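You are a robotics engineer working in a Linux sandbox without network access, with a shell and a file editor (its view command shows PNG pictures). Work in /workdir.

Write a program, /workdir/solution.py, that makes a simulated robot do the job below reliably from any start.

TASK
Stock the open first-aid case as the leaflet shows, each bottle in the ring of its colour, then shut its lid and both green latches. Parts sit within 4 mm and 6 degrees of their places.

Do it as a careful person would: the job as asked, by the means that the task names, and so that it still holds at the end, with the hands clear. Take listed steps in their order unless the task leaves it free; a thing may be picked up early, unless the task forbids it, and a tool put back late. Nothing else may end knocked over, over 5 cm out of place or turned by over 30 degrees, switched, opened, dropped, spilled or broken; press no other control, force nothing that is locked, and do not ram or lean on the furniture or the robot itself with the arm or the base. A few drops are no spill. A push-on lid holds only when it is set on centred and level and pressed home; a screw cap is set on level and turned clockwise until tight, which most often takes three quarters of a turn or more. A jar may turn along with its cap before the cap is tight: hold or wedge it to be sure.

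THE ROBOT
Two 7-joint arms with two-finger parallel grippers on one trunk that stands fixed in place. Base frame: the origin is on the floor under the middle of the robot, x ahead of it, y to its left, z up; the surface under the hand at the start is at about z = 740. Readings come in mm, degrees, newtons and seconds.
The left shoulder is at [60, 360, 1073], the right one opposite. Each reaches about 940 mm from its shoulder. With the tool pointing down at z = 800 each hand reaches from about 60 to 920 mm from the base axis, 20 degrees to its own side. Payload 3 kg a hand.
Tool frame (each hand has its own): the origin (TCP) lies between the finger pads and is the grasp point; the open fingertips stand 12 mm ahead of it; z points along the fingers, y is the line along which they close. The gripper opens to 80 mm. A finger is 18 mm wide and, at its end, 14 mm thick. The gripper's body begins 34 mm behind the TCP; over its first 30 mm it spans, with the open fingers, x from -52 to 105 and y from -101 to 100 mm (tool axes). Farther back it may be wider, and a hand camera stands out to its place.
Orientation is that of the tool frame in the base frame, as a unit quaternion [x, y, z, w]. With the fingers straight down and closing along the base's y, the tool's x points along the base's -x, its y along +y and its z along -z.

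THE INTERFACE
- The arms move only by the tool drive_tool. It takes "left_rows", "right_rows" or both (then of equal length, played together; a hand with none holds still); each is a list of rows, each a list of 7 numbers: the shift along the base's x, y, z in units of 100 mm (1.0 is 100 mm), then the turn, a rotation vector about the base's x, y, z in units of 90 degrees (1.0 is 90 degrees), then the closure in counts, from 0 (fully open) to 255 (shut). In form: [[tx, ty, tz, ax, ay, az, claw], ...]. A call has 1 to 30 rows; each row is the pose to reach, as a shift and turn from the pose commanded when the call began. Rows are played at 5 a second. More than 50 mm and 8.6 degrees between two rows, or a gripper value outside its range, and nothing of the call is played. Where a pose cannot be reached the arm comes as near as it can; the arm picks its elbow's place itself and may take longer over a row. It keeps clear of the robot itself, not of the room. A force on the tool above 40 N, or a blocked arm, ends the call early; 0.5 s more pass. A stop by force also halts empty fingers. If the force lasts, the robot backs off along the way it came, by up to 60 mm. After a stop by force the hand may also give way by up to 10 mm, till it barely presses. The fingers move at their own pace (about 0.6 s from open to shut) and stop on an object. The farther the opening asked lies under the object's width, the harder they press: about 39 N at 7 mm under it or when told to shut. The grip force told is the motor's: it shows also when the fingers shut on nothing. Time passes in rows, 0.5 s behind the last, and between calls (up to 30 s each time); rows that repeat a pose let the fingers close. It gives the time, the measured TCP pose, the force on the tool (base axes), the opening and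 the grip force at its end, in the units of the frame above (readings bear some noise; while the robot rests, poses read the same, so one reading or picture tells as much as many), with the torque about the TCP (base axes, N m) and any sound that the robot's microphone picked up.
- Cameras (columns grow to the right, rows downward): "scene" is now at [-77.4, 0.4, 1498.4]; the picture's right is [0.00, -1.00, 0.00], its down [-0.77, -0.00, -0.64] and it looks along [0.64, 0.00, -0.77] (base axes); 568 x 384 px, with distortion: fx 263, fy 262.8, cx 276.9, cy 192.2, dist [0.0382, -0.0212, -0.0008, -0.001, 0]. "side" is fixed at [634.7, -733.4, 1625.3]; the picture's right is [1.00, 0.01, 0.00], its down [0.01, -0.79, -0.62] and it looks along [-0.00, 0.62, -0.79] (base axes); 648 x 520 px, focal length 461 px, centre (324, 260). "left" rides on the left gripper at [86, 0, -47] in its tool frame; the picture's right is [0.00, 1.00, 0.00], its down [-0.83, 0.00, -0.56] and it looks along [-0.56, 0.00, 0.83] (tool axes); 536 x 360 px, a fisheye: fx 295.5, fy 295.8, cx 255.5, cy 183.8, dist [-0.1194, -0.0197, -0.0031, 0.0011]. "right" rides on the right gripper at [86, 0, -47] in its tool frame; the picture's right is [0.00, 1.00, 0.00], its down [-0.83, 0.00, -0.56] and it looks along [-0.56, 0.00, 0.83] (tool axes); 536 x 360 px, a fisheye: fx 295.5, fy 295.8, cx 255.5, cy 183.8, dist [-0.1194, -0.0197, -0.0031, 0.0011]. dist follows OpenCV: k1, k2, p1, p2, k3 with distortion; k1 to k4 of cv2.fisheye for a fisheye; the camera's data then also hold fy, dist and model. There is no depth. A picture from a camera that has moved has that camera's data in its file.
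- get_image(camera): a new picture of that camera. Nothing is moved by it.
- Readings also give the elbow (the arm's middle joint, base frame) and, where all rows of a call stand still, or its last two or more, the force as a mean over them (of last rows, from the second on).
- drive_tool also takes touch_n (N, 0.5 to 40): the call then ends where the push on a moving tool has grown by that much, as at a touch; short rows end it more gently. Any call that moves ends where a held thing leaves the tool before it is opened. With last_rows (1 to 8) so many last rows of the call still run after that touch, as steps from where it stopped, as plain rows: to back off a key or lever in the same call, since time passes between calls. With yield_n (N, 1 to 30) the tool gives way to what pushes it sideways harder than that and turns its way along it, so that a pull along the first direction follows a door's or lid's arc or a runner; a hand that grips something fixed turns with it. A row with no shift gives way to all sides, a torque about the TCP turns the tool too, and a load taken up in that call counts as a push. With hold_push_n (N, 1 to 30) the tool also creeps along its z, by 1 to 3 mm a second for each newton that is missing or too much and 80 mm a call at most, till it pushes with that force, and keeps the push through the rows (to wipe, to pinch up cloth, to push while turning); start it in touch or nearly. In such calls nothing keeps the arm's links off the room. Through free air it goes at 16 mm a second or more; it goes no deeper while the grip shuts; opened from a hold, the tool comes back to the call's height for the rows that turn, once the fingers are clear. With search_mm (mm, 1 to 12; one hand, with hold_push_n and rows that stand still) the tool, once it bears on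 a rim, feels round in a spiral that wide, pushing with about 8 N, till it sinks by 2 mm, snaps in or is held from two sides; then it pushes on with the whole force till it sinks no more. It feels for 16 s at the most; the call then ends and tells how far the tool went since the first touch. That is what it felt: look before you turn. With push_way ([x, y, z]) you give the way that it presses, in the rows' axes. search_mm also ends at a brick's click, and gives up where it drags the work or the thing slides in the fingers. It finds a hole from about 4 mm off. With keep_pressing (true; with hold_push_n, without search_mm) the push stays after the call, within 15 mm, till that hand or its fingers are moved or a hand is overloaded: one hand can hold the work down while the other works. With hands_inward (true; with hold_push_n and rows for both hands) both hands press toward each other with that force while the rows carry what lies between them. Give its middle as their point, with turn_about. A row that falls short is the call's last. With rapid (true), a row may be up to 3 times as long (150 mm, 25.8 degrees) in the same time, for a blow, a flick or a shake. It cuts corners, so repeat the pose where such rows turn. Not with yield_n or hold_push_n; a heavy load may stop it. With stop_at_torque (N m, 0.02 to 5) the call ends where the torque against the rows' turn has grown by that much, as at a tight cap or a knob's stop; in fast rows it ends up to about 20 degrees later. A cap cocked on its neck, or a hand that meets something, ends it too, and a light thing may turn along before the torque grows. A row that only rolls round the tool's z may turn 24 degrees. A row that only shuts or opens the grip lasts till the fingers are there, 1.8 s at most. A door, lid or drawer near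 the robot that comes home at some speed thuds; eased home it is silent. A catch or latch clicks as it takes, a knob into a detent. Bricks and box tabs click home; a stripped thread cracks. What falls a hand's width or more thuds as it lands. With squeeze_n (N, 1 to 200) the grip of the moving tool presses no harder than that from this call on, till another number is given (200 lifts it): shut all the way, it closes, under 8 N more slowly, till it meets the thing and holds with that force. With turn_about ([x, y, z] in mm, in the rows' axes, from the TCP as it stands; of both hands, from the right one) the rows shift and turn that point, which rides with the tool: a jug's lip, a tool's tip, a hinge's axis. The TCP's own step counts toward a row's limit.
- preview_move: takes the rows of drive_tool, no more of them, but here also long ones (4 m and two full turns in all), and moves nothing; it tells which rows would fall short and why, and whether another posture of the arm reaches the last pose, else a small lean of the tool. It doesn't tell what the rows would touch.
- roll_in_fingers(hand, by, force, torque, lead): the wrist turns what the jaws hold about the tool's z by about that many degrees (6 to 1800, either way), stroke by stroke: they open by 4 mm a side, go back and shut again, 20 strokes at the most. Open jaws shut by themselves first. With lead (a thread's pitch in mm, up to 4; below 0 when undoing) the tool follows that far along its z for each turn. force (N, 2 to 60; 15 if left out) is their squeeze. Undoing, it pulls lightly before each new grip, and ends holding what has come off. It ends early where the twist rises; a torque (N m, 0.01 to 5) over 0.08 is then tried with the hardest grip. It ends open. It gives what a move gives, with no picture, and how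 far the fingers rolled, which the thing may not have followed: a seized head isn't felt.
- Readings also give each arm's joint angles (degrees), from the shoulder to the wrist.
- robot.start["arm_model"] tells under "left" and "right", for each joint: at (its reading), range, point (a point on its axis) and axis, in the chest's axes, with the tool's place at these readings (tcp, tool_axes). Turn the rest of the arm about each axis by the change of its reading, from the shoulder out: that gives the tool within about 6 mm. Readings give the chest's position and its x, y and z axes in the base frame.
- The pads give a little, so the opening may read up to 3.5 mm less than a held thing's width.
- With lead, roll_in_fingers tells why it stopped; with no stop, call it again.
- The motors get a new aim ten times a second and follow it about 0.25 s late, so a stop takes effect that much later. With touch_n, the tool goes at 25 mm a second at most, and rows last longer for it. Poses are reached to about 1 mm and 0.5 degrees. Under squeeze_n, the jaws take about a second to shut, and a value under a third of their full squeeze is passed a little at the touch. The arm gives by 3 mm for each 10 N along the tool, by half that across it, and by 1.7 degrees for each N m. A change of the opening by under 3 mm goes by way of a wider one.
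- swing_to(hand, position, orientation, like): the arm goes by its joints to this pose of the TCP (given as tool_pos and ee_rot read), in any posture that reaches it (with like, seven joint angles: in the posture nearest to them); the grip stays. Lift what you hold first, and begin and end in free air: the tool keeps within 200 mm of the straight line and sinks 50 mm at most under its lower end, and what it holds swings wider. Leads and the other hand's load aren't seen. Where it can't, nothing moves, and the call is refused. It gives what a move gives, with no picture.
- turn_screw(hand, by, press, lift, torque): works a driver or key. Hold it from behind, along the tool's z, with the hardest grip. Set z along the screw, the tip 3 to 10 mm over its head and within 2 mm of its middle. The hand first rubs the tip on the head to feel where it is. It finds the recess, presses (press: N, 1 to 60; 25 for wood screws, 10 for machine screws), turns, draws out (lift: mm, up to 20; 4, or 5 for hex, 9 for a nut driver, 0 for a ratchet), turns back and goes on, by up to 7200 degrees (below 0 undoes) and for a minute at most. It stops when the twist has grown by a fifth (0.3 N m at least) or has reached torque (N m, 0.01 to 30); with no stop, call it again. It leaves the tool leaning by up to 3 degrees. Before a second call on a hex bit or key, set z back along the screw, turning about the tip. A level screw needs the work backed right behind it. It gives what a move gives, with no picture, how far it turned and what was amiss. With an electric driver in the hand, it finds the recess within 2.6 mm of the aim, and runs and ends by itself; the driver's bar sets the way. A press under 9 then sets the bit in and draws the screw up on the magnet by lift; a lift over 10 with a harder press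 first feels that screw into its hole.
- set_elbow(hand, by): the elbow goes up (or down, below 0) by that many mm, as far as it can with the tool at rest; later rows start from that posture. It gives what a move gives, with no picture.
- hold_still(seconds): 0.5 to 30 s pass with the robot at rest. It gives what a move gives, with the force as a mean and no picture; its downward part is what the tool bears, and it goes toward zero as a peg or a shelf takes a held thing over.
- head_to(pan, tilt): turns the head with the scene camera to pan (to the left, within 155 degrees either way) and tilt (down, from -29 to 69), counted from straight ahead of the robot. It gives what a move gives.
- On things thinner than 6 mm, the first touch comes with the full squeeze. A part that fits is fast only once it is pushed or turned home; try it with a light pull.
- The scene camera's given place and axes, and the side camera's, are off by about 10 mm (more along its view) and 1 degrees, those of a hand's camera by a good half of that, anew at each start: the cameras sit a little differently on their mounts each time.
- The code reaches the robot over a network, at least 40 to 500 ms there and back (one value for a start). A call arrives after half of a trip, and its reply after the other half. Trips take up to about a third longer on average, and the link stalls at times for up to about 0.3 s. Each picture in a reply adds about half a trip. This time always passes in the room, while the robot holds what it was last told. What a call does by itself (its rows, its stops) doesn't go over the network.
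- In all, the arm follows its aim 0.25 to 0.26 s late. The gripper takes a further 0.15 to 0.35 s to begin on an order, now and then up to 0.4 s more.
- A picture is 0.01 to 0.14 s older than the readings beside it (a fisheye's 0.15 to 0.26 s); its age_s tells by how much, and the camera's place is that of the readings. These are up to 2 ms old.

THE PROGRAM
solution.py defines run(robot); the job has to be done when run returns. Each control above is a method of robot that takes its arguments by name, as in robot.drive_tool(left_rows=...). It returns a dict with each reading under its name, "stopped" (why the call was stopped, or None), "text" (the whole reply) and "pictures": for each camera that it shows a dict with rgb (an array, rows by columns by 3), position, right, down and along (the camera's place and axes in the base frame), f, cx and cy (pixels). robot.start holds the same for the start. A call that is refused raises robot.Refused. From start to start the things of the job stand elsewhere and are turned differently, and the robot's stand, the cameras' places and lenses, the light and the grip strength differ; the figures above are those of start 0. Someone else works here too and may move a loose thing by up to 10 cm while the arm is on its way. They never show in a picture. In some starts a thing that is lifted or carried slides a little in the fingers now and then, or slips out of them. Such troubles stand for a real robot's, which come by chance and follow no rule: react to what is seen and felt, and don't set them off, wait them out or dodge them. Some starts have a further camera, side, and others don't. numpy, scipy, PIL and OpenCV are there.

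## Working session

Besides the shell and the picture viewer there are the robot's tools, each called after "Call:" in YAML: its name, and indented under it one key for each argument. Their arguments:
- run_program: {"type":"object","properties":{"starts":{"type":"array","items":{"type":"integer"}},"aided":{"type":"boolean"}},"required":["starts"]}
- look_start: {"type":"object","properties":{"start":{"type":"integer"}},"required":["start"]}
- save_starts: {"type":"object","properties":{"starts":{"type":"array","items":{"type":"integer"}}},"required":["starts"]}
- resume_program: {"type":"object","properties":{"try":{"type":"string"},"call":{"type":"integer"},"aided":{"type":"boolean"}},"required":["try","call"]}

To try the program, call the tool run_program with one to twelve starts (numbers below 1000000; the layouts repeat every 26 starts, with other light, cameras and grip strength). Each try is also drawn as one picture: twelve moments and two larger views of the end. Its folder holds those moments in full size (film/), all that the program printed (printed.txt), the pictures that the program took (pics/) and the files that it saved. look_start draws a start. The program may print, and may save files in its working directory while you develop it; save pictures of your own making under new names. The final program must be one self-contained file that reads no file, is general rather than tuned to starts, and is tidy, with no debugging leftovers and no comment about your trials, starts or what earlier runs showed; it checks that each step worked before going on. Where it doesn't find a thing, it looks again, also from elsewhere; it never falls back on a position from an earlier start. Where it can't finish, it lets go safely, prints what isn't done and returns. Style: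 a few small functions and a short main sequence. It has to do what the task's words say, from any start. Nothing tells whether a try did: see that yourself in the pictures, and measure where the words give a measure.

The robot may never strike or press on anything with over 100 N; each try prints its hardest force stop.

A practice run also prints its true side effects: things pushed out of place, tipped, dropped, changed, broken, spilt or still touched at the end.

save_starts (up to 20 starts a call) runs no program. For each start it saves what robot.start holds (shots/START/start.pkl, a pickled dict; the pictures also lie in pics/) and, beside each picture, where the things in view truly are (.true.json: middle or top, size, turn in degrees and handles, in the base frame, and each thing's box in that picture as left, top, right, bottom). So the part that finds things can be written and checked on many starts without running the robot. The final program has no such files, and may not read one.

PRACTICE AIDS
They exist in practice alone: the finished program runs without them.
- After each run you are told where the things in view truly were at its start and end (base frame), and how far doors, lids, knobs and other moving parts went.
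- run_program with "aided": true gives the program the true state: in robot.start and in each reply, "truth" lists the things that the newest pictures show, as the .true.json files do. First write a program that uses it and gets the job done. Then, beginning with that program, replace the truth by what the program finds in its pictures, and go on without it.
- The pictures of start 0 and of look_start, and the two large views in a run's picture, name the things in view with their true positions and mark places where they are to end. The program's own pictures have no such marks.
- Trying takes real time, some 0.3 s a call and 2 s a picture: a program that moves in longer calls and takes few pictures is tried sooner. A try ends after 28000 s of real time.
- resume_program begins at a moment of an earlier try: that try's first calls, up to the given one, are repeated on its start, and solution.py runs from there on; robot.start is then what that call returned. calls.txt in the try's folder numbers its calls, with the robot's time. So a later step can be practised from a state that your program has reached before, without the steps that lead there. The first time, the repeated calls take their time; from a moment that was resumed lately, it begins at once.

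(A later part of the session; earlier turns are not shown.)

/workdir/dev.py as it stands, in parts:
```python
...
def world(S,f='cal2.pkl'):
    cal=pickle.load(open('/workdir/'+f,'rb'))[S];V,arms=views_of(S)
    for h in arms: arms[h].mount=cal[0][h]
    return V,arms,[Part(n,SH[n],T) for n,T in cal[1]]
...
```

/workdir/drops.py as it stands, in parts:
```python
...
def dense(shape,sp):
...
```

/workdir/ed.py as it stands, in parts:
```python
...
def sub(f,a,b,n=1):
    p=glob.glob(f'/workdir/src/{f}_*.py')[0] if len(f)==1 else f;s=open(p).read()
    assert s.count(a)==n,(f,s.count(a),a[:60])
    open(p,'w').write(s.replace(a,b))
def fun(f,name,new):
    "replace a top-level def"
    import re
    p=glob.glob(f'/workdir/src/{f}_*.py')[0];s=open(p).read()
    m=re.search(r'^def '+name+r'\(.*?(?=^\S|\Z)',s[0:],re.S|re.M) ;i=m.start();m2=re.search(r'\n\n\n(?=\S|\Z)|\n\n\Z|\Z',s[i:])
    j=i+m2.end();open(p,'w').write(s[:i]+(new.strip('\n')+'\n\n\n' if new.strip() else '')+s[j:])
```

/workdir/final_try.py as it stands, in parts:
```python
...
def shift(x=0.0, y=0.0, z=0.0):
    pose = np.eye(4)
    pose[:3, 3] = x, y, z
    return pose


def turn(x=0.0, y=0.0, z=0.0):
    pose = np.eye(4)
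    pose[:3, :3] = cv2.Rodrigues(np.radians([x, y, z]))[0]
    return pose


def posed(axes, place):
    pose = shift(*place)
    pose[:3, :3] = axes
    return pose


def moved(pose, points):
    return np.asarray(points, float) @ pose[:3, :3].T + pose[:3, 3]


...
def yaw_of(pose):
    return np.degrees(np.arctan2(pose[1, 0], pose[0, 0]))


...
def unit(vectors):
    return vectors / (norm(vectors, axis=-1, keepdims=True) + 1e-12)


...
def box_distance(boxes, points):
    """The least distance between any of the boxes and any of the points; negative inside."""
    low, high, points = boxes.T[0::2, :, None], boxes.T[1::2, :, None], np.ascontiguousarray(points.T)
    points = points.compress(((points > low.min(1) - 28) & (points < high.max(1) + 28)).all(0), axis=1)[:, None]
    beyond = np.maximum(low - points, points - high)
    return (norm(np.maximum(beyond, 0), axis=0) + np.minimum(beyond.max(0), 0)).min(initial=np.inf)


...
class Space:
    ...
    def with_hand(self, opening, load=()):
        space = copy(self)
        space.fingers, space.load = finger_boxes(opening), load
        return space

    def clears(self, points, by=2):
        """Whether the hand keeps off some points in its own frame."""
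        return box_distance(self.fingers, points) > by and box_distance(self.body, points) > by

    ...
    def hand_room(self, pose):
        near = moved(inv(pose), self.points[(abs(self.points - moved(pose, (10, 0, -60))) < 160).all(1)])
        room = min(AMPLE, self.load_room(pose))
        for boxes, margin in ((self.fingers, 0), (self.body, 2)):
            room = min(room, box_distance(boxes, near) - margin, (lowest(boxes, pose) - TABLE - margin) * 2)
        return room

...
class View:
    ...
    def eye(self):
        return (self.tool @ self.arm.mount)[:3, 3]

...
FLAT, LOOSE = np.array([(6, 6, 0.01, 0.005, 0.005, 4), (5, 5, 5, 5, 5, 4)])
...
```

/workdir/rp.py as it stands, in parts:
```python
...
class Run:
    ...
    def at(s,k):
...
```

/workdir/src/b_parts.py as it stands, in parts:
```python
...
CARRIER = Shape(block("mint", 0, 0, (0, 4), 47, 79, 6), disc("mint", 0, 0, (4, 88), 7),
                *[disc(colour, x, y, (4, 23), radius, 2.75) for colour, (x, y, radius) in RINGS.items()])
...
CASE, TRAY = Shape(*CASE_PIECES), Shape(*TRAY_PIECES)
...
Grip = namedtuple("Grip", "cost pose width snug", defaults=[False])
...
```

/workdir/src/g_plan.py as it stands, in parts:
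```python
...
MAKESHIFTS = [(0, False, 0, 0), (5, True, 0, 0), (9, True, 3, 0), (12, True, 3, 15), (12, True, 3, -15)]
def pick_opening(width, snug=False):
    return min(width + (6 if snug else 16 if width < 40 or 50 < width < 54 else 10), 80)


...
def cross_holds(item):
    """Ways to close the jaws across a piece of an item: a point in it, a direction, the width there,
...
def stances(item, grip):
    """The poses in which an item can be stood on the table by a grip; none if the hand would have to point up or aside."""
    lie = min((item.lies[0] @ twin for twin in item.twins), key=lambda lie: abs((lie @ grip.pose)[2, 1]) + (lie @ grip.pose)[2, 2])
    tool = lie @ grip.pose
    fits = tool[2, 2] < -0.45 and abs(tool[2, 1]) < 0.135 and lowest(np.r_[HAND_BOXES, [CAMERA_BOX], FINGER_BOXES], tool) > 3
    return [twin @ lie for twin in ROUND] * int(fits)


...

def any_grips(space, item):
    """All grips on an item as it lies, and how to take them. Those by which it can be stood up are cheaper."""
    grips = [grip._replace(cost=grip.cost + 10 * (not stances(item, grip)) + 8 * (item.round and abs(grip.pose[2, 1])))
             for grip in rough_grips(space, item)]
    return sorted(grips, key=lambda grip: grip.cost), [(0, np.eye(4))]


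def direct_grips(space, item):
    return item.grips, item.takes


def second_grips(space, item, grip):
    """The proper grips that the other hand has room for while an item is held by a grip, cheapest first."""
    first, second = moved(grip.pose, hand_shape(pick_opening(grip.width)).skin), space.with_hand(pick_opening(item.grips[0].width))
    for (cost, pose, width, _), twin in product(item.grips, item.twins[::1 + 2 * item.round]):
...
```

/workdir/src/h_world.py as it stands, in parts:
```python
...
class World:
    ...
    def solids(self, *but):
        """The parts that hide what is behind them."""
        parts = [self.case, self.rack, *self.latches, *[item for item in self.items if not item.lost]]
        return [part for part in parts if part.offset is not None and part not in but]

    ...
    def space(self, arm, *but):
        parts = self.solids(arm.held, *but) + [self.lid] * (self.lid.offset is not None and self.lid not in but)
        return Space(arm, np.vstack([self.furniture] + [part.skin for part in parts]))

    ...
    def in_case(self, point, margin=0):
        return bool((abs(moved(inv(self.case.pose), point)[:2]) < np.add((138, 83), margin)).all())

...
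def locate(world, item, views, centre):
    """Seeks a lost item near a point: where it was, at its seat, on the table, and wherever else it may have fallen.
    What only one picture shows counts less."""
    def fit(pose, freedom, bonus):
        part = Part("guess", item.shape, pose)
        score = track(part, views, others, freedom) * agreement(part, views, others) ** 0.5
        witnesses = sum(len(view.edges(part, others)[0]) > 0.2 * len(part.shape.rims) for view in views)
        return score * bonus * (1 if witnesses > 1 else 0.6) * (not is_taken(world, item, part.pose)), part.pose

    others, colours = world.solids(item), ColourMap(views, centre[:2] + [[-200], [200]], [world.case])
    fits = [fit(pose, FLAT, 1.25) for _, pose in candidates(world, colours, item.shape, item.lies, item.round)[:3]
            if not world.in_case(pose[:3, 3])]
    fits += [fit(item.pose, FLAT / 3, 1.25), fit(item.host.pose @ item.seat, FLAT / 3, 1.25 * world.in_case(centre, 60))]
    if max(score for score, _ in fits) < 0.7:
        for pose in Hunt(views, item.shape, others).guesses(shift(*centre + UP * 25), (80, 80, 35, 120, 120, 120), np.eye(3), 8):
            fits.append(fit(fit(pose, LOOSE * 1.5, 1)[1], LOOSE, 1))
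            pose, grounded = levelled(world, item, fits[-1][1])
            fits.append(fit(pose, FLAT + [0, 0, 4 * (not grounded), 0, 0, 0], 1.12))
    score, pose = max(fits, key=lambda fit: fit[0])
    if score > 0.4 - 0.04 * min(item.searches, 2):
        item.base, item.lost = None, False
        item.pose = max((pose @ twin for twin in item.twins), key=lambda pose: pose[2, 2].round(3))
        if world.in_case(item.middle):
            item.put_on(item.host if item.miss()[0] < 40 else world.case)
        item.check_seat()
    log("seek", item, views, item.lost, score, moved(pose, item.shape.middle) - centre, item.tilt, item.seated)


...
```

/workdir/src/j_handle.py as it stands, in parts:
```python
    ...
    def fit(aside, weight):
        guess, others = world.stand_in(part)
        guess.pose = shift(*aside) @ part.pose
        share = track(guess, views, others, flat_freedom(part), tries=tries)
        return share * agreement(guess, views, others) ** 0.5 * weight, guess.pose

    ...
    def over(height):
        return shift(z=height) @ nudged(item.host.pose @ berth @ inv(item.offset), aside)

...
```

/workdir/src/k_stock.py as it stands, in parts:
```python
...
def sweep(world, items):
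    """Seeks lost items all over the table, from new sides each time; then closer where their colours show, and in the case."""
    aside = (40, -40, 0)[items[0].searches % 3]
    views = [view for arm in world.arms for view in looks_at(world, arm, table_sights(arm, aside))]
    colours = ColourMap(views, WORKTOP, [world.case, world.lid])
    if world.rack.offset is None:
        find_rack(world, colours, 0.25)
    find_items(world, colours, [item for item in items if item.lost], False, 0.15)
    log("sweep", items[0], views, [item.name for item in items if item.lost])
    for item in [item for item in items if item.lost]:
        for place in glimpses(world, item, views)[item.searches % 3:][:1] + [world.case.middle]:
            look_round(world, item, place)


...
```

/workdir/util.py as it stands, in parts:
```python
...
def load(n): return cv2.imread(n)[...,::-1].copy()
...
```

```bash
cd /workdir && sed -n 140,290p src/b_parts.py; cat bench.py t24.py z_dev.py
```

```text
                                       for colour, (x, y, low, high, *rest) in TRAY_PIECES])
RACK_PIECES = [block("plain", 0, 0, (0, 6), 50, 39.5), *[block("plain", 0, y, (6, 20), 50, 3) for y in (-30, -20, 20, 30)]]
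RACK = Shape(*RACK_PIECES)
FULL_RACK = Shape(*RACK_PIECES, block("green", 0, -25, (6, 48), 79, 1.5), block("green", 0, 25, (6, 74), 79, 1.5))
BANDAGE = Shape(disc("plain", 0, 0, (2, 48), 19), *[disc("beige", 0, 0, ends, 17) for ends in ((0, 0.2), (49.8, 50))])
GAUZE = Shape(disc("white", 0, 0, (-61, 61), 11), *[disc(colour, 0, 0, (low, high), 14.3) for colour, low, high in (
    ("white", -57.5, -54.7), ("blue", -54.7, -43.5), ("white", -43.5, 43.5), ("blue", 43.5, 54.7), ("white", 54.7, 57.5))])
CARTON = Shape(block("teal", 0, 0, (0, 39.9), 26, 71), block("white", 0, 8, (39.9, 40.1), 26, 16.5),
               block("yellow", 0, -63.75, (39.9, 40.1), 26, 7.25))
WIPES = Shape(block("blue", 0, 0, (0, 21.4), 25.5, 59.9, 3), block("blue", 0, 0, (21.4, 27), 26, 61.2, 4),
              block("white", 0, 0, (28.7, 28.9), 20.3, 45.3))


class Part:
    """A thing, with the pose where it was last seen. It moves along with its base, if it has one."""

    def __init__(self, name, shape, offset=None, base=None):
        self.name, self.shape, self.offset, self.base = name, shape, offset, base
        self.lost, self.searches, self.round, self.imprint = offset is None, 0, False, None

    @property
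    def pose(self):
        return self.offset if self.base is None else self.base.pose @ self.offset

    @pose.setter
    def pose(self, pose):
        self.offset = pose if self.base is None else inv(self.base.pose) @ pose

    @property
    def centred(self):
        return self.pose @ shift(*self.shape.middle)

    @property
    def middle(self):
        return self.centred[:3, 3]

    @property
    def skin(self):
        return moved(self.pose, self.shape.skin)

    def gap_to(self, pose):
        """How far any point of it would move on taking another pose."""
        return norm(moved(pose, self.shape.skin) - self.skin, axis=1).max()

    def put_on(self, base):
        self.base, self.pose = base, self.pose

    def nudge(self, step):
        self.pose = nudged(self.centred, step) @ shift(*-self.shape.middle)

    def hides(self, eye, points):
        inward = inv(self.pose)
        return self.shape.hides(moved(inward, eye), moved(inward, points))


ONE_WAY = [np.eye(4)]
TWO_WAYS = [np.eye(4), turn(z=180)]
ROUND = [turn(z=yaw) for yaw in range(0, 360, 15)]
PITCHES = (0, 10, -10, 20, -20, 30, -30, 40, -40, 50, -50, 60)
Grip = namedtuple("Grip", "cost pose width snug", defaults=[False])


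def pitched(holds, width):
    """The grips that some holds give when the hand is pitched, cheapest first. A hold is a cost and a tool pose."""
    return sorted([Grip(cost + (pitch / 15) ** 2, hold @ turn(y=-pitch), width) for cost, hold in holds for pitch in PITCHES],
                  key=lambda grip: grip.cost)


class Item(Part):
    """A thing to stock. It belongs at a seat in its host, and looks the same when turned by any of its twins.
    Where the fingers have no room at the seat, it may be let go up to drop mm higher and leeway mm along
    the host's x. It may be picked up tipped by play degrees."""

    def __init__(self, name, shape, host, seat, twins, width, holds, lies=ONE_WAY, drop=0, leeway=0.0, play=0.0):
        super().__init__(name, shape)
        self.host, self.seat, self.twins, self.width, self.lies = host, seat, twins, width, lies
        self.drop, self.round, self.grips = drop, len(twins) >= len(ROUND), pitched(holds, width)
        self.seated, self.doubted, self.tries, self.shoves = False, False, 0, 0
        self.berths = [shift(aside) @ seat @ twin for aside in {0.0, leeway} for twin in twins]
        self.takes = [(abs(tip), twin @ turn(x=tip)) for tip in {0.0, play, -play} for twin in twins]

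    @property
    def grip(self):
        """The grip by which it is held."""
        return Grip(0, inv(self.offset), self.width)

    @property
    def tilt(self):
        """By how much it leans from the way that it is to lie."""
        return min(angle((self.pose @ twin @ inv(self.lies[0]))[:3, 2], UP) for twin in self.twins)

    def miss(self):
        """How far the item is from its seat, in mm and in degrees."""
        seat = self.host.pose @ self.seat
        if self.round:
            tilt = min(angle((seat @ twin)[:3, 2], self.pose[:3, 2]) for twin in self.twins)
        else:
            tilt = min(norm(step_to(seat @ twin, self.pose)[3:]) for twin in self.twins)
        return np.array([norm(moved(seat, self.shape.middle) - self.middle), tilt])

    def check_seat(self):
        self.seated = not self.lost and self.base is self.host and (self.miss() < (3.0, 4.5)).all()


def either_end(height, ways=ROUND):
    return ways + [shift(z=height) @ turn(x=180) @ twin for twin in ways]


def on_side(radius, height):
    return shift(z=radius) @ turn(x=90) @ shift(z=-height / 2)


def leaflet_steps(case):
    """The things to stock, step by step as the leaflet shows them."""
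    def divider(name, x, height):
        holds = [(abs(along) / 12, shift(along, 0, height - 2) @ downward()) for along in (0, 25, -25, 50, -50, 68, -68)]
        return Item(name, Shape(block("green", 0, 0, (0, height), 79, 1.5)), case, shift(x, 0, 4) @ turn(z=90),
                    either_end(height, TWO_WAYS), 3, holds, ONE_WAY + [on_side(1.5, height)], drop=22, play=3.5)

    def pack(name, shape, x):
        holds = [(abs(along) / 8, shift(0, along, shape.size[2] + 1) @ downward(90)) for along in (0, 20, -20, 45, -45)]
        return Item(name, shape, case, shift(x, 0, 4), TWO_WAYS, 52, holds, drop=56)

    def holder(name, shape, seat, x, height):
        return Item(name, shape, case, seat, ONE_WAY, 14, [(0, shift(x, 0, height) @ twin @ downward()) for twin in ROUND])

    def bottle(name, colour, radius, height):
        return Item(name + " bottle", bottle_shape(colour, radius, height), carrier, shift(*RINGS[colour][:2], 4), ROUND,
                    26, [(0, shift(z=height - 8) @ downward())], ONE_WAY + [on_side(radius, height)])

    def gauze(x):
        holds = [(abs(along) / 8, turn(x=-90) @ shift(0, along, 5) @ downward(90)) for along in (0, 20, -20, 40, -40)]
        return Item("gauze bandage", GAUZE, tray, shift(x, 0, 4) @ on_side(14, 0), either_end(0), 28, holds,
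                    [on_side(14, 0)], drop=28, leeway=2.0)

    def roll(name, shape, y, z, grip_height, drop):
        width, _, height = shape.size
        return Item(name + " roll", shape, tray, shift(53, y, z), either_end(height), width,
                    [(0, shift(z=grip_height) @ downward())], ONE_WAY + [on_side(width / 2, height)], drop=drop)

    carrier = holder("bottle carrier", CARRIER, shift(86.2, 0, 4), 0, 74)
    tray = holder("tray", TRAY, shift(TRAY_X, 0, TRAY_Z), 14, 52)
    tapes = ("blue", roll_shape("blue"), 50), ("pink", roll_shape("pink"), -50)
    return [[divider("low divider", -52, 42), divider("tall divider", 34, 68)],
            [pack("syrup carton", CARTON, -95), pack("wipes pack", WIPES, -9)], [carrier],
            [bottle("iodine", "brown", 16.5, 88), bottle("saline", "blue", 16.5, 96),
             bottle("lotion", "yellow", 21.5, 98), bottle("spirit", "white", 21.5, 116)],
            [tray], [gauze(-16), gauze(-56)], [roll(*tape, 4, 20, 26) for tape in tapes],
            [roll(*tape, 28.6, 20, 6) for tape in tapes] + [roll("beige", BANDAGE, 0, 4, 42, 4)]]


"bench.py SET part/parts [ids]: plans the recovery of dropped items without the robot"
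from drops import *
D=pickle.load(open(f'drops{sys.argv[1]}.pkl','rb'));a,b=map(int,sys.argv[2].split('/'))
ids=[int(x) for x in sys.argv[3].split(',')] if sys.argv[3:] else range(len(D))
acts=[];rng=np.random.default_rng(0)
def base(w,it):
    it.put_on(None)
    if w.in_case(it.middle): it.put_on(it.host if it.miss()[0]<40 else w.case)
    it.check_seat()
dev.park=lambda *a:None
def pick_up(w,arm,it,grip,ap):
    arm.posture=ap.postures[0];arm.pose=arm.aim=arm.chain.tool(arm.posture);arm.held=it;it.base=arm;it.offset=inv(grip.pose);it.width=arm.width=grip.width;acts.append('pick'+arm.side[0]+('' if it is ITEM else ':'+it.name[:4]))
dev.pick_up=pick_up
def drag(w,arm,it,step):
    motion=nudged(it.centred,step)@inv(it.centred);ap,_=plan_drag(w.space(arm,it),it,motion@it.pose)
    if ap:
        it.shoves+=1;it.nudge(step);T=None if near_seat(it) else settle(w,it,shift(z=3)@it.pose,rng);it.pose=it.pose if T is None else T
        p,g=levelled(w,it,it.pose)
        if g and it.gap_to(p)<4: it.pose=p
        base(w,it);acts.append('drag')
    return bool(ap)
dev.drag=drag
def slide(w,goal,arm,ap): w.case.pose=goal;acts.append('slide')
dev.slide_case=slide
def aside(w,arm,*a,**k): it=arm.held;it.base=None;it.pose=shift(0,0,0);it.lost=True;arm.held=None;arm.posture=arm.parked
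dev.set_aside=aside
R=None
for i in list(ids)[a::b]:
    n,k,T=D[i]
    if R is None or not R.dir.endswith(n): R=Run(n)
    w,it,_=R.at(k);ITEM=it;it.pose=T;it.shoves=0;acts.clear();t=time.time()
    p,g=levelled(w,it,it.pose)
    if g and it.gap_to(p)<4: it.pose=p
    it.pose=max((it.pose@tw for tw in it.twins),key=lambda p:p[2,2].round(3));base(w,it)
    for arm in w.arms: arm.posture=arm.parked
    head=f'{i} {it.name[:6]} {moved(inv(w.case.pose),it.middle).round().astype(int)} {it.tilt:.0f}'.replace('  ',' ')
    res='FAIL'
    for _ in range(6):
        if it.seated: res='ok';break
        if not dev.get_at(w,[it]): break
        if w.carrier():
            res='ok' if stances(it,it.grip) else 'ok-h' if plan_handover(w,w.carrier()) else 'NOHAND';break
    print(res,head,*acts,'%.0fs'%(time.time()-t),flush=True)
from drops import *
D=pickle.load(open('drops0.pkl','rb'))
for i in map(int,sys.argv[1].split(',')):
    n,k,T=D[i];w,it,_=Run(n).at(k);it.pose=T;sp=w.space(w.arms[0],it);t=time.time();g=list(rough_grips(sp,it));print(i,it.name,len(list(cross_holds(it))),sorted({round(h[3],1) for h in cross_holds(it)}),len(g),round(time.time()-t,1))


import pickle,time,traceback
np.set_printoptions(suppress=True,precision=1,linewidth=200)
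DEV=dict(rec=[],t=0,truth={},bad=0,lines=[],call=0)
class Counted:
    def __init__(s,r): s.r=r;s.start=r.start;s.Refused=r.Refused
    def __getattr__(s,n): DEV['call']+=1;return getattr(s.r,n)
def fmt(a):
    if isinstance(a,np.ndarray): return '['+' '.join(f'{x:.1f}' for x in a)+']'
    return f'{a:.2f}' if isinstance(a,(float,np.floating)) else str(a)
def log(tag,part,views,*a):
    if tag=='world': DEV['w']=part;return
    w=DEV['w'];e=''
    if DEV['truth'] and tag in('spot','insp','over','down','load','seek') and part.offset is not None:
        ws=part.name.split();c=[t for t in DEV['truth'] if all(x in t['name'] for x in ws)]
        m=moved(part.pose,(0,2.5,40)) if part.name=='case' else part.middle
        if c and tag not in('over','down'): e=' err'+fmt(min((m-t['centre'] for t in c),key=norm))
    line=f"{DEV['t']:.0f}s #{len(DEV['rec'])} {tag} {part.name} "+' '.join(map(fmt,a))+e;DEV['lines'].append(line)
    parts=[w.case,w.rack,w.lid,*w.latches,*w.items]
    DEV['rec'].append(dict(line=line,tag=tag,idx=parts.index(part) if part in parts else None,views=[v.meta for v in views],poses=[None if p.offset is None else p.pose for p in parts] if w.case.offset is not None else None,
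        lost=[p.lost for p in parts],bases=[parts.index(p.base) if p.base in parts else getattr(p.base,'side',None) for p in parts],arms=[(x.posture,x.pose,x.width,x.mount,x.white) for x in w.arms],truth=DEV['truth'],lid=(w.lid_angle,w.latch_angles),call=DEV['call'],aims=[(x.aim,x.claw) for x in w.arms]))
    if tag.isupper() and not DROP and line.split(' ',2)[2]!=DEV.get('last'): print(line[:110].replace('TROUBLE case','!'));DEV['last']=line.split(' ',2)[2]
    if tag in('TROUBLE','seek'):
        DEV['bad']+=1
        if DEV['bad']>MAXBAD: raise RuntimeError('dev stop')
MAXBAD=32;MAXREAL=5000
_note=Arm.note
def note(self,reply):
    DEV['t']=reply['time_s']
    for l in reply['text'].splitlines():
        if l.startswith('heard'): DEV['lines'].append(f"{DEV['t']:.0f}s {l}")
    if reply['stopped']: DEV['lines'].append(f"{DEV['t']:.0f}s stopped: {reply['stopped']} w={reply[self.side+'_gripper_width']} at {reply[self.side+'_tool_pos']}")
    return _note(self,reply)
Arm.note=note
def look(self):
    self.note(self.robot.hold_still(seconds=0.5));r=self.robot.get_image(camera=self.side);DEV['truth']=r.get('truth') or {}
    p=r['pictures'][self.side];view=View(p,self);view.meta=dict(pic=p,side=self.side,pose=self.pose,width=self.width,other=(self.other.pose,self.other.width),t=DEV['t']);self.pose=view.tool
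    DEV.setdefault('views',[]).append(view.meta);return view
Arm.look=look
DROP=0.0
def inject(arm,goal):
    it=arm.held
    if it is None or not DROP: DEV['carry']=None;return
    if 'rng' not in DEV:
        DEV['rng']=np.random.default_rng(int(abs(np.array(arm.robot.start['left_ft_force']+arm.robot.start['right_tool_pos'])@[1e4,1e5,1e6,10,100,1000]))+SEED);DEV['first']=DEV['rng'].choice(FIRSTS)
    rng=DEV['rng']
    if DEV.get('carry') is not it:
        DEV['carry']=it;DEV['count']=rng.integers(2,10) if DEV['w'].items.index(it)>=DEV['first'] and rng.random()<DROP and it not in DEV.setdefault('dropped',[]) else -1
    DEV['count']-=1
    if DEV['count']==0:
        DEV['dropped'].append(it);v=step_to(arm.aim,goal)[:3];v=unit(v)*min(norm(v)/6,12)
        if v[2]<0: v[2]=0
        log('drop',it,[],it.middle-UP*TABLE,moved(inv(DEV['w'].case.pose),it.middle))
        arm.claw=255*max(1-(arm.width+7)/80,0);_drive(arm,shift(*v*3)@arm.aim,pace=max(norm(v),1),rest=6);arm.claw=255.0;_drive(arm,rest=4)
        if not holds(arm,it.width): raise Trouble('dropped '+it.name)
_drive,_swing=Arm.drive,Arm.swing
def drive(self,*g,**k):
    if g and (self.held or not self.other.held): inject(self,g[-1])
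    return _drive(self,*g,**k)
def swing(self,q,insist):
    if self.held: inject(self,self.chain.tool(q))
    return _swing(self,q,insist)
Arm.drive,Arm.swing=drive,swing
DROP=0.0;SEED=0;FIRSTS=[0,0,2,4,5,9,10,12]
_run=run
def run(robot):
    t0=time.time();c0=time.process_time()
    import signal
    def late(*a): raise TimeoutError('dev time')
    try: signal.signal(signal.SIGALRM,late);signal.alarm(MAXREAL)
    except Exception as e: print('no alarm',e)
    try: _run(Counted(robot))
    except RuntimeError as e: print(e)
    except Exception: print("".join(l for l in traceback.format_exc().splitlines(True) if "^^" not in l)[-450:])
    w=DEV['w'];print('END',round(DEV['t']),'real',round(time.time()-t0),'cpu',round(time.process_time()-c0),'open:',[i.name for i in w.items if not i.seated][:3])
    open('log.txt','w').write('\n'.join(DEV['lines'])+'\n');pickle.dump(dict(rec=DEV['rec'],views=DEV.get('views'),furniture=w.furniture,worktop=w.worktop,start={k:v for k,v in DEV.get('start',robot.start).items() if k!='pictures'}),open('rec.pkl','wb'))
```

```bash
cd /workdir && cat ed.py drops.py | head -90; cat dev.py; grep -h -E "FAIL|NOHAND" a.log b.log | sort -k2 -n | cut -c1-70
```

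```text
import glob
def sub(f,a,b,n=1):
    p=glob.glob(f'/workdir/src/{f}_*.py')[0] if len(f)==1 else f;s=open(p).read()
    assert s.count(a)==n,(f,s.count(a),a[:60])
    open(p,'w').write(s.replace(a,b))
def fun(f,name,new):
    "replace a top-level def"
    import re
    p=glob.glob(f'/workdir/src/{f}_*.py')[0];s=open(p).read()
    m=re.search(r'^def '+name+r'\(.*?(?=^\S|\Z)',s[0:],re.S|re.M) ;i=m.start();m2=re.search(r'\n\n\n(?=\S|\Z)|\n\n\Z|\Z',s[i:])
    j=i+m2.end();open(p,'w').write(s[:i]+(new.strip('\n')+'\n\n\n' if new.strip() else '')+s[j:])
"makes resting poses of dropped items -> drops.pkl"
from rp import *
import dev,time,sys;dev.log=lambda *a:None
fine={}
def dense(shape,sp):
    if (id(shape),sp) not in fine:
        pts=[]
        for x,y,lo,hi,hx,hy,c,wall in shape.pieces:
            for inset in (0,wall)[:1+(wall>0)]:
                o=outline(hx-inset,hy-inset,c-inset,sp)[0]+(x,y);pts.append(at_heights(o,UP,spread(lo,hi,sp))[:,:3])
            for inset in np.arange(sp,wall or min(hx,hy),sp):
                pts.append(at_heights(outline(hx-inset,hy-inset,c-inset,sp)[0]+(x,y),UP,[lo,hi])[:,:3])
        fine[id(shape),sp]=(np.vstack(pts).astype(np.float32),shape)
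    return fine[id(shape),sp][0]
def settle(w,it,pose,rng):
    o=np.r_[moved(pose,it.shape.middle)[:2]-220,TABLE-20];N=np.array([440,440,330]);G=np.zeros(N,bool);G[:,:,:20]=True
    for p in w.solids(it)+[w.lid]:
        c=np.floor(moved(p.pose,dense(p.shape,.8))-o).astype(int);c=c[((c>=0)&(c<N)).all(1)];G[tuple(c.T)]=True
    G=G.ravel();S=dense(it.shape,1.5);S=S[rng.permutation(len(S))[:9000]];com=S.mean(0);S=S-com;L=norm(S,axis=1).mean()
    def hits(R,p,S=S):
        c=(S@R.T.astype(np.float32)+(p-o).astype(np.float32)).astype(np.int32).clip(0,N-1);return G[(c[:,0]*N[1]+c[:,1])*N[2]+c[:,2]]
    R,p=pose[:3,:3],moved(pose,com)
    if hits(R,p).any(): return None
    stall=0;best=p[2]
    while stall<260:
        h=hits(R,p-UP*.6)
        if not h.any(): p=p-UP*.6
        else:
            h|=hits(R,p-UP*1.4);C=S[h]@R.T+p;a=C[rng.integers(len(C))];mode=rng.integers(4)
            if mode<2: a=C[np.argmin(norm((C-p)[:,:2],axis=1)+rng.normal(0,4,len(C)))]
            ax=unit(np.cross(UP,p-a)+1e-6)+rng.normal(0,(.1,.6,.6,1)[mode],3)
            D=Rotation.from_rotvec(unit(ax)*rng.uniform(.5,1.6)/L).as_matrix();R2,p2=D@R,a+D@(p-a)+rng.normal(0,(.1,.1,.3,.6)[mode],3)*[1,1,.2]+UP*.05
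            if p2[2]<p[2]+.05 and p2[2]<best+.6 and not hits(R2,p2).any(): R,p=R2,p2
        stall+=1
        if p[2]<best-.25: best,stall=p[2],0
    return posed(R,p)@shift(*-com)
if __name__=='__main__':
    rng=np.random.default_rng(int(sys.argv[1]));out=[];t=time.time()
    for d in rng.permutation(sorted(glob.glob('runs/03[68]_start*'))):
        R=Run(d[5:]);ks=[k for k,r in enumerate(R.rec) if r['tag']=='plan' and 'direct' in r['line']]
        for k in rng.permutation(ks)[:6]:
            w,it,_=R.at(k)
            if it.base is not None or it.tilt>5: continue
            seat=it.host.pose@it.seat;s=1 if rng.random()<.55 else rng.uniform(.3,1)
            xy=it.middle+(moved(seat,it.shape.middle)-it.middle)*s+rng.normal(0,18,3)
            P=posed(Rotation.from_rotvec(rng.normal(0,(25,25,15 if s==1 else 90)),degrees=True).as_matrix()@seat[:3,:3],np.r_[xy[:2],TABLE+215])@shift(*-it.shape.middle)
            T=settle(w,it,P,rng)
            if T is None: continue
            it.pose=T
            if not w.in_case(it.middle,70) and w.space(w.arms[0],it).tree.query(it.skin)[0].min()>25 and it.tilt<10: continue
            out.append((d[5:],int(k),T));print(it.name[:6],moved(inv(w.case.pose),it.middle).round(),round(it.tilt),end=' | ',flush=True)
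    pickle.dump(out,open(f'drops{sys.argv[1]}.pkl','wb'));print(len(out),time.time()-t)
import os;os.environ["OMP_NUM_THREADS"]=os.environ["OPENBLAS_NUM_THREADS"]="1"
import sys,time,types
from util import *
np.set_printoptions(suppress=True,precision=2,linewidth=200)
for f in sorted(glob.glob('/workdir/src/*.py')): exec(compile(open(f).read(),f,'exec'))
class FakeArm:
    def __init__(s,side): s.side=side;s.mount=CAMERA.copy();s.width=80;s.wood=None;s.other=types.SimpleNamespace(pose=shift(0,0,5000),width=80)
def views_of(S,arms=None):
    P=pickle.load(open(f'/workdir/data/{S}.pkl','rb'));arms=arms or {h:FakeArm(h) for h in('left','right')};V=[]
    for c in P:
        if c['side'] in arms:
            A=arms[c['side']];A.pose=c['tool'];A.other.pose=shift(0,0,5000);v=View(c,A);v.tag=c['tag'];V.append(v)
    return V,arms
def tpose(t):
    T=shift(*t['centre'][:2],t['foot_top_z'][0])@turn(z=t['yaw'])
    if 'case' in t['name']: T=T@shift(y=-2.5)
    if 'gauze' in t['name']: T=shift(*t['centre'])@turn(z=t['yaw'])@turn(x=90)
    return T
def draw(v,parts,k=2,others=None,crop=False,gain=1.3):
    im=np.clip(up(v.rgb,k)*gain,0,255).astype(np.uint8);U=[]
    for p in parts:
        u=v.project(moved(p.pose,v.edges(p,[o for o in (others or parts) if o is not p])[0]));U.append(u)
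        for q in u: cv2.circle(im,tuple(np.round((q+.5)*k-.5).astype(int)),1 if k!=2 else 1,(255,0,0),-1)
    if crop:
        u=np.vstack(U)
        if not len(u): return im[:10,:10]
        lo=np.maximum(u.min(0)*k-20,0).astype(int);hi=(u.max(0)*k+20).astype(int);im=im[lo[1]:hi[1],lo[0]:hi[0]]
    return im[::-1,::-1].copy()
SH={'first-aid case':CASE,'low divider':Shape(block('green',0,0,(0,42),79,1.5)),'tall divider':Shape(block('green',0,0,(0,68),79,1.5)),
 'chest syrup carton':CARTON,'blue wipes pack':WIPES,'spirit bottle':bottle_shape('white',21.5,116),'lotion bottle':bottle_shape('yellow',21.5,98),
 'saline bottle':bottle_shape('blue',16.5,96),'iodine bottle':bottle_shape('brown',16.5,88),'bottle carrier':CARRIER,'sleeved gauze bandage':GAUZE,
 'pink strapping roll':roll_shape('pink'),'blue strapping roll':roll_shape('blue')}
def true_parts(S):
    ps=[Part(t['name'],SH[t['name']],tpose(t)) for t in truth(S)];ps.sort(key=lambda p:list(SH).index(p.name));return ps
def world(S,f='cal2.pkl'):
    cal=pickle.load(open('/workdir/'+f,'rb'))[S];V,arms=views_of(S)
    for h in arms: arms[h].mount=cal[0][h]
    return V,arms,[Part(n,SH[n],T) for n,T in cal[1]]
def avg_ortho(items,plane,val,r1,r2,k=4,title=''):
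    cs=[dict(rgb=v.rgb,v=v,T=T) for v,T in items]
    return ortho(cs,lambda c,Q:c['v'].project(moved(c['T'],Q)),(np.eye(3),np.zeros(3)),plane,val,r1,r2,k,title=title)
def close7():
    _,arms,ps=world(7);V=[]
    for c in pickle.load(open('/workdir/runs/006_start7/pics.pkl','rb')):
        if c['side'] in arms: A=arms[c['side']];A.pose=shift(*c['p']);V.append(View(c,A))
    return V,arms,ps
def zoom(v,p,others=(),size=260,marks=True,gain=1.4):
    u=v.project(moved(p.pose,p.shape.rims[:,:3]));c=(u.min(0)+u.max(0))/2;k=size/(np.ptp(u,axis=0).max()*1.25)
    im=cv2.warpAffine(v.rgb,np.array([[k,0,size/2-k*c[0]],[0,k,size/2-k*c[1]]]),(size,size),flags=cv2.INTER_CUBIC);im=(im*gain).clip(0,255).astype(np.uint8)
    if marks:
        for q in v.project(moved(p.pose,v.edges(p,others)[0])): cv2.circle(im,tuple(np.round((q-c)*k+size/2).astype(int)),1,(255,0,0) if 'pink' not in p.name else (0,255,0),-1)
    return im[::-1,::-1].copy()
def log(*a): pass
```

```bash
cd /workdir && cat > e.py <<'E'
from ed import *
fun('g','rough_grips','''
def rough_grips(space, item, extra, snug, shallower, skew):
    """Grips on any piece of an item that the hand has room for, however it lies. At an extra cost,
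    the fingers may be snug round it, go less deep, or come askew."""
    down = -item.pose[2, :3]
    for point, across, width, depth in cross_holds(item):
        if abs(across @ down) < (0.55 if item.round else 0.8):
            aside, hand = unit(np.cross(across, down)), space.with_hand(pick_opening(width, snug))
            near = space.points[space.tree.query_ball_point(moved(item.pose, point), width / 2 + 30)]
            for pitch in range(-60, 61, 15):
                pose = posed(np.c_[aside, across, np.cross(aside, across)], point) @ turn(y=pitch) @ turn(x=skew)
                pose = pose @ shift(z=depth - shallower + abs(np.radians(skew)) * width / 2 - 12)
                if (box_distance(hand.fingers, moved(inv(item.pose @ pose), near)) > 0.5 and hand.hand_room(item.pose @ pose) > 0.5
                        and space.with_hand(width + 4.5 + abs(skew) / 4).clears(moved(inv(pose), item.shape.skin))):
                    cost = (pitch / 25) ** 2 + abs(across @ down) * 10 + norm(point - item.shape.middle) / 12
                    yield Grip(cost + extra, pose, width, snug)
''')
fun('g','any_grips','''
def any_grips(space, item):
    """All grips on an item as it lies, and how to take them. Those by which it can be stood up are cheapest,
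    then those from which the other hand can take it over."""
    def surcharge(grip):
        return 0 if stances(item, grip) else 10 if any(second_grips(space, item, grip)) else 28

    grips = []
    for makeshift in MAKESHIFTS:
        if sum(grip.cost < 28 for grip in grips) < 40:
            grips += [grip._replace(cost=grip.cost + surcharge(grip) + 8 * (item.round and abs(grip.pose[2, 1])))
                      for grip in rough_grips(space, item, *makeshift)]
    return sorted(grips, key=lambda grip: grip.cost), [(0, np.eye(4))]
''')
sub('k','''[:1] + [world.case.middle]:''','''[:1] + [world.case.middle] * (item.offset is not None):''')
sub('h','''    fits += [fit(item.pose, FLAT / 3, 1.25), fit(item.host.pose @ item.seat, FLAT / 3, 1.25 * world.in_case(centre, 60))]
    if max(score for score, _ in fits) < 0.7:''','''    if item.offset is not None and item.host.offset is not None:
        fits += [fit(item.pose, FLAT / 3, 1.25), fit(item.host.pose @ item.seat, FLAT / 3, 1.25 * world.in_case(centre, 60))]
    if all(score < 0.7 for score, _ in fits):''')
E
python e.py && cat > t24.py <<'E'
from drops import *
D=pickle.load(open('drops0.pkl','rb'))
for i in map(int,sys.argv[1].split(',')):
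    n,k,T=D[i];w,it,_=Run(n).at(k);it.pose=T;sp=w.space(w.arms[0],it);t=time.time();g=list(rough_grips(sp,it,*MAKESHIFTS[0]));t1=time.time();a=any_grips(sp,it)[0];print(i,it.name,len(list(cross_holds(it))),len(g),round(t1-t,1),len(a),sum(x.cost<28 for x in a),round(time.time()-t1,1))
E
timeout 500 python t24.py 0,1,2,3,4,5,6,7,8,9,10,13,23,29,38,117
```

```text
0 pink roll 98 2 0.6 13 1 3.4
1 gauze bandage 384 140 3.2 140 140 3.5
2 bottle carrier 456 418 7.0 418 363 8.8
3 bottle carrier 456 485 6.4 485 451 9.1
4 iodine bottle 240 4 0.9 22 12 4.4
5 pink roll 98 51 0.7 108 60 2.8
6 saline bottle 264 388 4.2 388 388 3.1
7 tall divider 120 102 1.8 102 102 1.8
8 gauze bandage 384 0 3.0 12 12 14.7
9 wipes pack 272 135 1.6 135 118 1.8
10 gauze bandage 384 186 2.2 186 186 2.5
13 saline bottle 264 0 0.4 0 0 2.2
23 syrup carton 252 387 1.8 387 359 3.3
29 tall divider 120 0 0.2 3 0 1.2
38 wipes pack 272 0 1.9 0 0 10.2
117 syrup carton 252 0 0.7 0 0 2.4
```

```bash
cd /workdir && (timeout 570 python bench.py 0 0/2 > fa.txt 2>&1 & timeout 570 python bench.py 0 1/2 > fb.txt 2>&1; wait); cat fa.txt fb.txt | cut -d' ' -f1 | sort | uniq -c; grep -h -E "FAIL|NOHAND" fa.txt fb.txt | sort -k2 -n | tr -s ' ' | cut -c1-80
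```

```text
     20 FAIL
      4 NOHAND
     71 ok
     20 ok-h
NOHAND 5 pink r [ 3 -71 92] 72 pickr 1s
FAIL 12 pink r [-38 -53 71] 90 14s
FAIL 13 saline [115 30 43] 99 16s
FAIL 14 iodine [ 59 -15 44] 89 10s
FAIL 20 blue r [61 10 37] 83 60s
FAIL 22 blue r [-32 54 70] 90 7s
FAIL 24 blue r [-27 25 71] 25 17s
FAIL 26 pink r [114 131 92] 79 19s
FAIL 32 blue r [ 1 -1 73] 30 14s
FAIL 33 gauze [-107 8 73] 8 23s
FAIL 36 blue r [-37 60 79] 33 16s
FAIL 38 wipes [ 3 -12 33] 40 37s
FAIL 40 iodine [59 23 44] 90 8s
FAIL 43 blue r [-23 37 71] 90 11s
FAIL 50 tall d [69 -4 46] 66 5s
FAIL 54 low di [ -2 -29 5] 90 3s
NOHAND 60 pink r [ 11 -24 83] 77 pickr 7s
NOHAND 74 blue r [19 63 87] 77 pickl 4s
FAIL 75 iodine [ 82 -57 44] 79 10s
FAIL 78 blue r [-40 59 74] 52 11s
FAIL 91 blue r [-39 58 80] 73 7s
NOHAND 109 blue r [22 50 89] 75 pickl 8s
FAIL 113 blue r [-34 26 73] 38 slide 29s
FAIL 125 blue r [-39 59 82] 27 19s
```

```bash
cd /workdir && cat > rend.py <<'E'
"rend.py SET ids -> v1.png: splat renders of dropped items"
from drops import *
D=pickle.load(open(f'drops{sys.argv[1]}.pkl','rb'));ims=[]
for i in map(int,sys.argv[2].split(',')):
    n,k,T=D[i];w,it,_=Run(n).at(k);it.pose=T;S=240;sc=S/max(norm(it.shape.size)*1.35,130)
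    C=inv(shift(*it.middle)@turn(z=yaw_of(w.case.pose)+15)@turn(x=32));P=[];K=[]
    for j,p in enumerate(w.solids()):
        q=moved(C@p.pose,dense(p.shape,.4 if norm(p.shape.size)<200 else .55));q=q[(abs(q[:,:2])*sc<S/2-2).all(1)];P.append(q);K.append(np.full(len(q),0 if p is it else 1 if p is w.case else 2 if p.shape in(TRAY,CARRIER) else 3))
    P=np.vstack(P);K=np.concatenate(K);o=np.argsort(P[:,2]);P,K=P[o],K[o];Z=np.full((S,S),-200.,np.float32);L=np.ones((S,S),int)
    u=(P[:,0]*sc+S/2).astype(int);v=(S/2-P[:,1]*sc).astype(int);Z[v,u]=P[:,2];L[v,u]=K;Z=cv2.dilate(Z,np.ones((2,2)))
    g=np.hypot(*np.gradient(Z))*sc;sh=1/(1+.35*g)*np.clip(1+Z/250,.4,1.1)
    im=(np.array([(255,70,70),(220,220,220),(140,220,170),(150,170,255)])[L]*sh[...,None]).clip(0,255).astype(np.uint8).copy();cv2.putText(im,str(i),(4,18),0,.6,(255,255,0),2);ims.append(im)
while len(ims)%6: ims.append(ims[0]*0)
cv2.imwrite('v1.png',np.vstack([np.hstack(ims[i:i+6]) for i in range(0,len(ims),6)])[...,::-1])
E
python rend.py 0 5,12,13,14,20,22,24,26,32,33,36,38,40,43,50,54,60,74,75,78,91,109,113,125
```

```text
(no output)
```

View /workdir/v1.png

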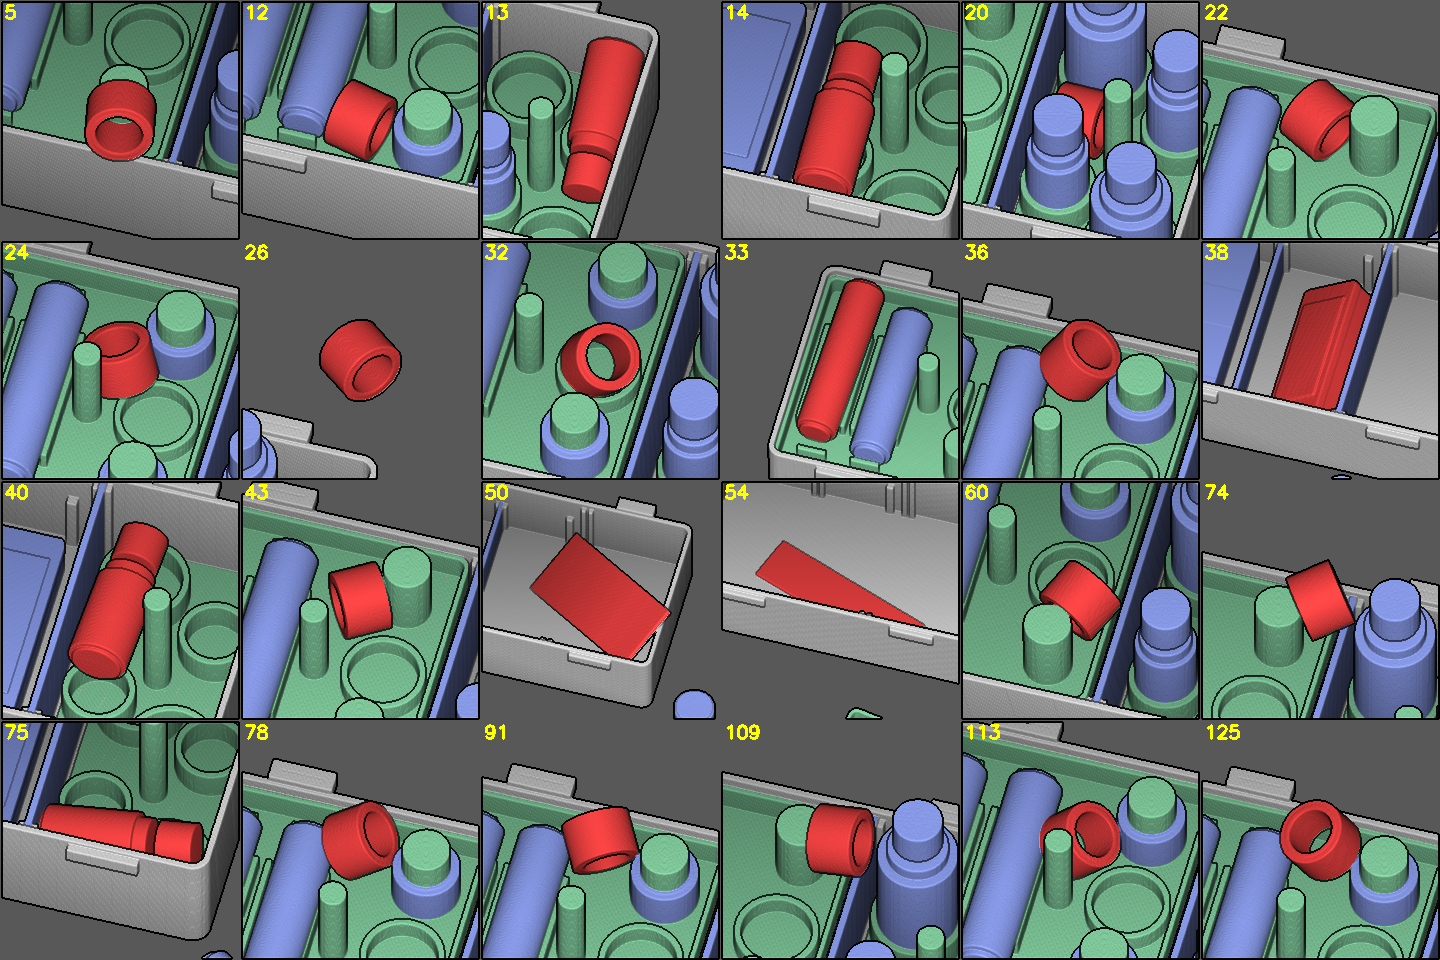

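```bash
cd /workdir && for d in runs/0{25,28,29,35,36,38}_start*; do [ -f $d/log.txt ] && grep -h -B30 -E "stopped:.*(left the|leaves|slip|no longer)|slipped out" $d/log.txt | awk -v d=$d '/ grip /{g=$4" "$5} /stopped:.*(left the|leaves|slip)|slipped out/{print substr(d,6), $1, g, substr($0,length($0)-34)}' ; done | cut -c1-110 | head -50; cat fa.txt fb.txt | wc -l
```

```text
025_start42 183s tall divider  one w=0.0 at [552.2, -68.3, 886.0]
025_start42 183s tall divider manded pose is now the measured one
028_start61 373s syrup carton  one w=0.1 at [558.4, 464.5, 856.7]
028_start61 373s syrup carton manded pose is now the measured one
028_start71 538s wipes pack case the wipes pack has slipped out
028_start71 540s wipes pack d one w=0.1 at [533.0, 16.0, 896.6]
028_start71 690s iodine bottle  one w=0.4 at [626.5, -31.7, 941.3]
028_start71 690s iodine bottle manded pose is now the measured one
028_start71 1034s iodine bottle one w=0.0 at [680.3, -140.2, 861.4]
029_start58 605s bottle carrier  one w=0.0 at [785.3, -48.6, 889.4]
029_start58 605s bottle carrier manded pose is now the measured one
029_start61 720s iodine bottle  one w=0.0 at [445.3, 11.3, 1102.2]
029_start61 720s iodine bottle manded pose is now the measured one
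029_start63 1374s beige roll  one w=0.1 at [404.4, -19.8, 857.1]
029_start63 1374s beige roll manded pose is now the measured one
029_start72 615s saline bottle d one w=0.2 at [554.3, 3.8, 1003.4]
029_start72 615s saline bottle manded pose is now the measured one
029_start77 608s iodine bottle one w=0.1 at [592.5, -478.2, 894.9]
029_start77 608s iodine bottle manded pose is now the measured one
029_start77 794s lotion bottle one w=0.1 at [844.9, -469.3, 858.4]
029_start77 794s lotion bottle manded pose is now the measured one
029_start77 1197s gauze bandage ne w=0.1 at [729.5, -459.7, 1068.9]
029_start77 1197s gauze bandage manded pose is now the measured one
029_start77 1752s beige roll d one w=0.0 at [442.0, 36.5, 857.2]
029_start77 1752s beige roll manded pose is now the measured one
029_start77 1753s beige roll d one w=0.0 at [441.9, 36.6, 857.2]
029_start79 402s wipes pack  one w=0.0 at [385.8, -67.4, 895.1]
029_start79 402s wipes pack manded pose is now the measured one
035_start80 142s low divider  one w=0.0 at [728.5, 202.0, 918.3]
035_start80 142s low divider manded pose is now the measured one
035_start84 861s lotion bottle one w=0.0 at [737.6, -257.7, 959.8]
035_start84 861s lotion bottle manded pose is now the measured one
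035_start86 136s low divider  one w=0.0 at [728.5, 343.2, 814.3]
035_start86 136s low divider manded pose is now the measured one
035_start86 714s saline bottle d one w=0.0 at [770.0, -3.0, 855.9]
035_start86 714s saline bottle manded pose is now the measured one
035_start89 1038s gauze bandage  one w=0.0 at [554.4, -21.9, 919.1]
035_start89 1038s gauze bandage manded pose is now the measured one
035_start91 991s lotion bottle one w=0.1 at [639.7, -500.2, 906.3]
035_start91 991s lotion bottle manded pose is now the measured one
036_start101 948s tray 13.50 one w=0.1 at [393.8, 234.7, 1045.9]
036_start101 948s tray 13.50 manded pose is now the measured one
036_start102 641s iodine bottle one w=0.1 at [788.3, -260.2, 847.6]
036_start102 641s iodine bottle manded pose is now the measured one
036_start102 754s lotion bottle one w=0.1 at [353.3, -264.6, 904.7]
036_start102 754s lotion bottle manded pose is now the measured one
036_start97 414s wipes pack  one w=0.0 at [779.6, 456.6, 797.5]
036_start97 414s wipes pack manded pose is now the measured one
036_start98 701s spirit bottle  one w=0.0 at [729.1, -80.2, 922.7]
036_start98 701s spirit bottle manded pose is now the measured one
115
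```

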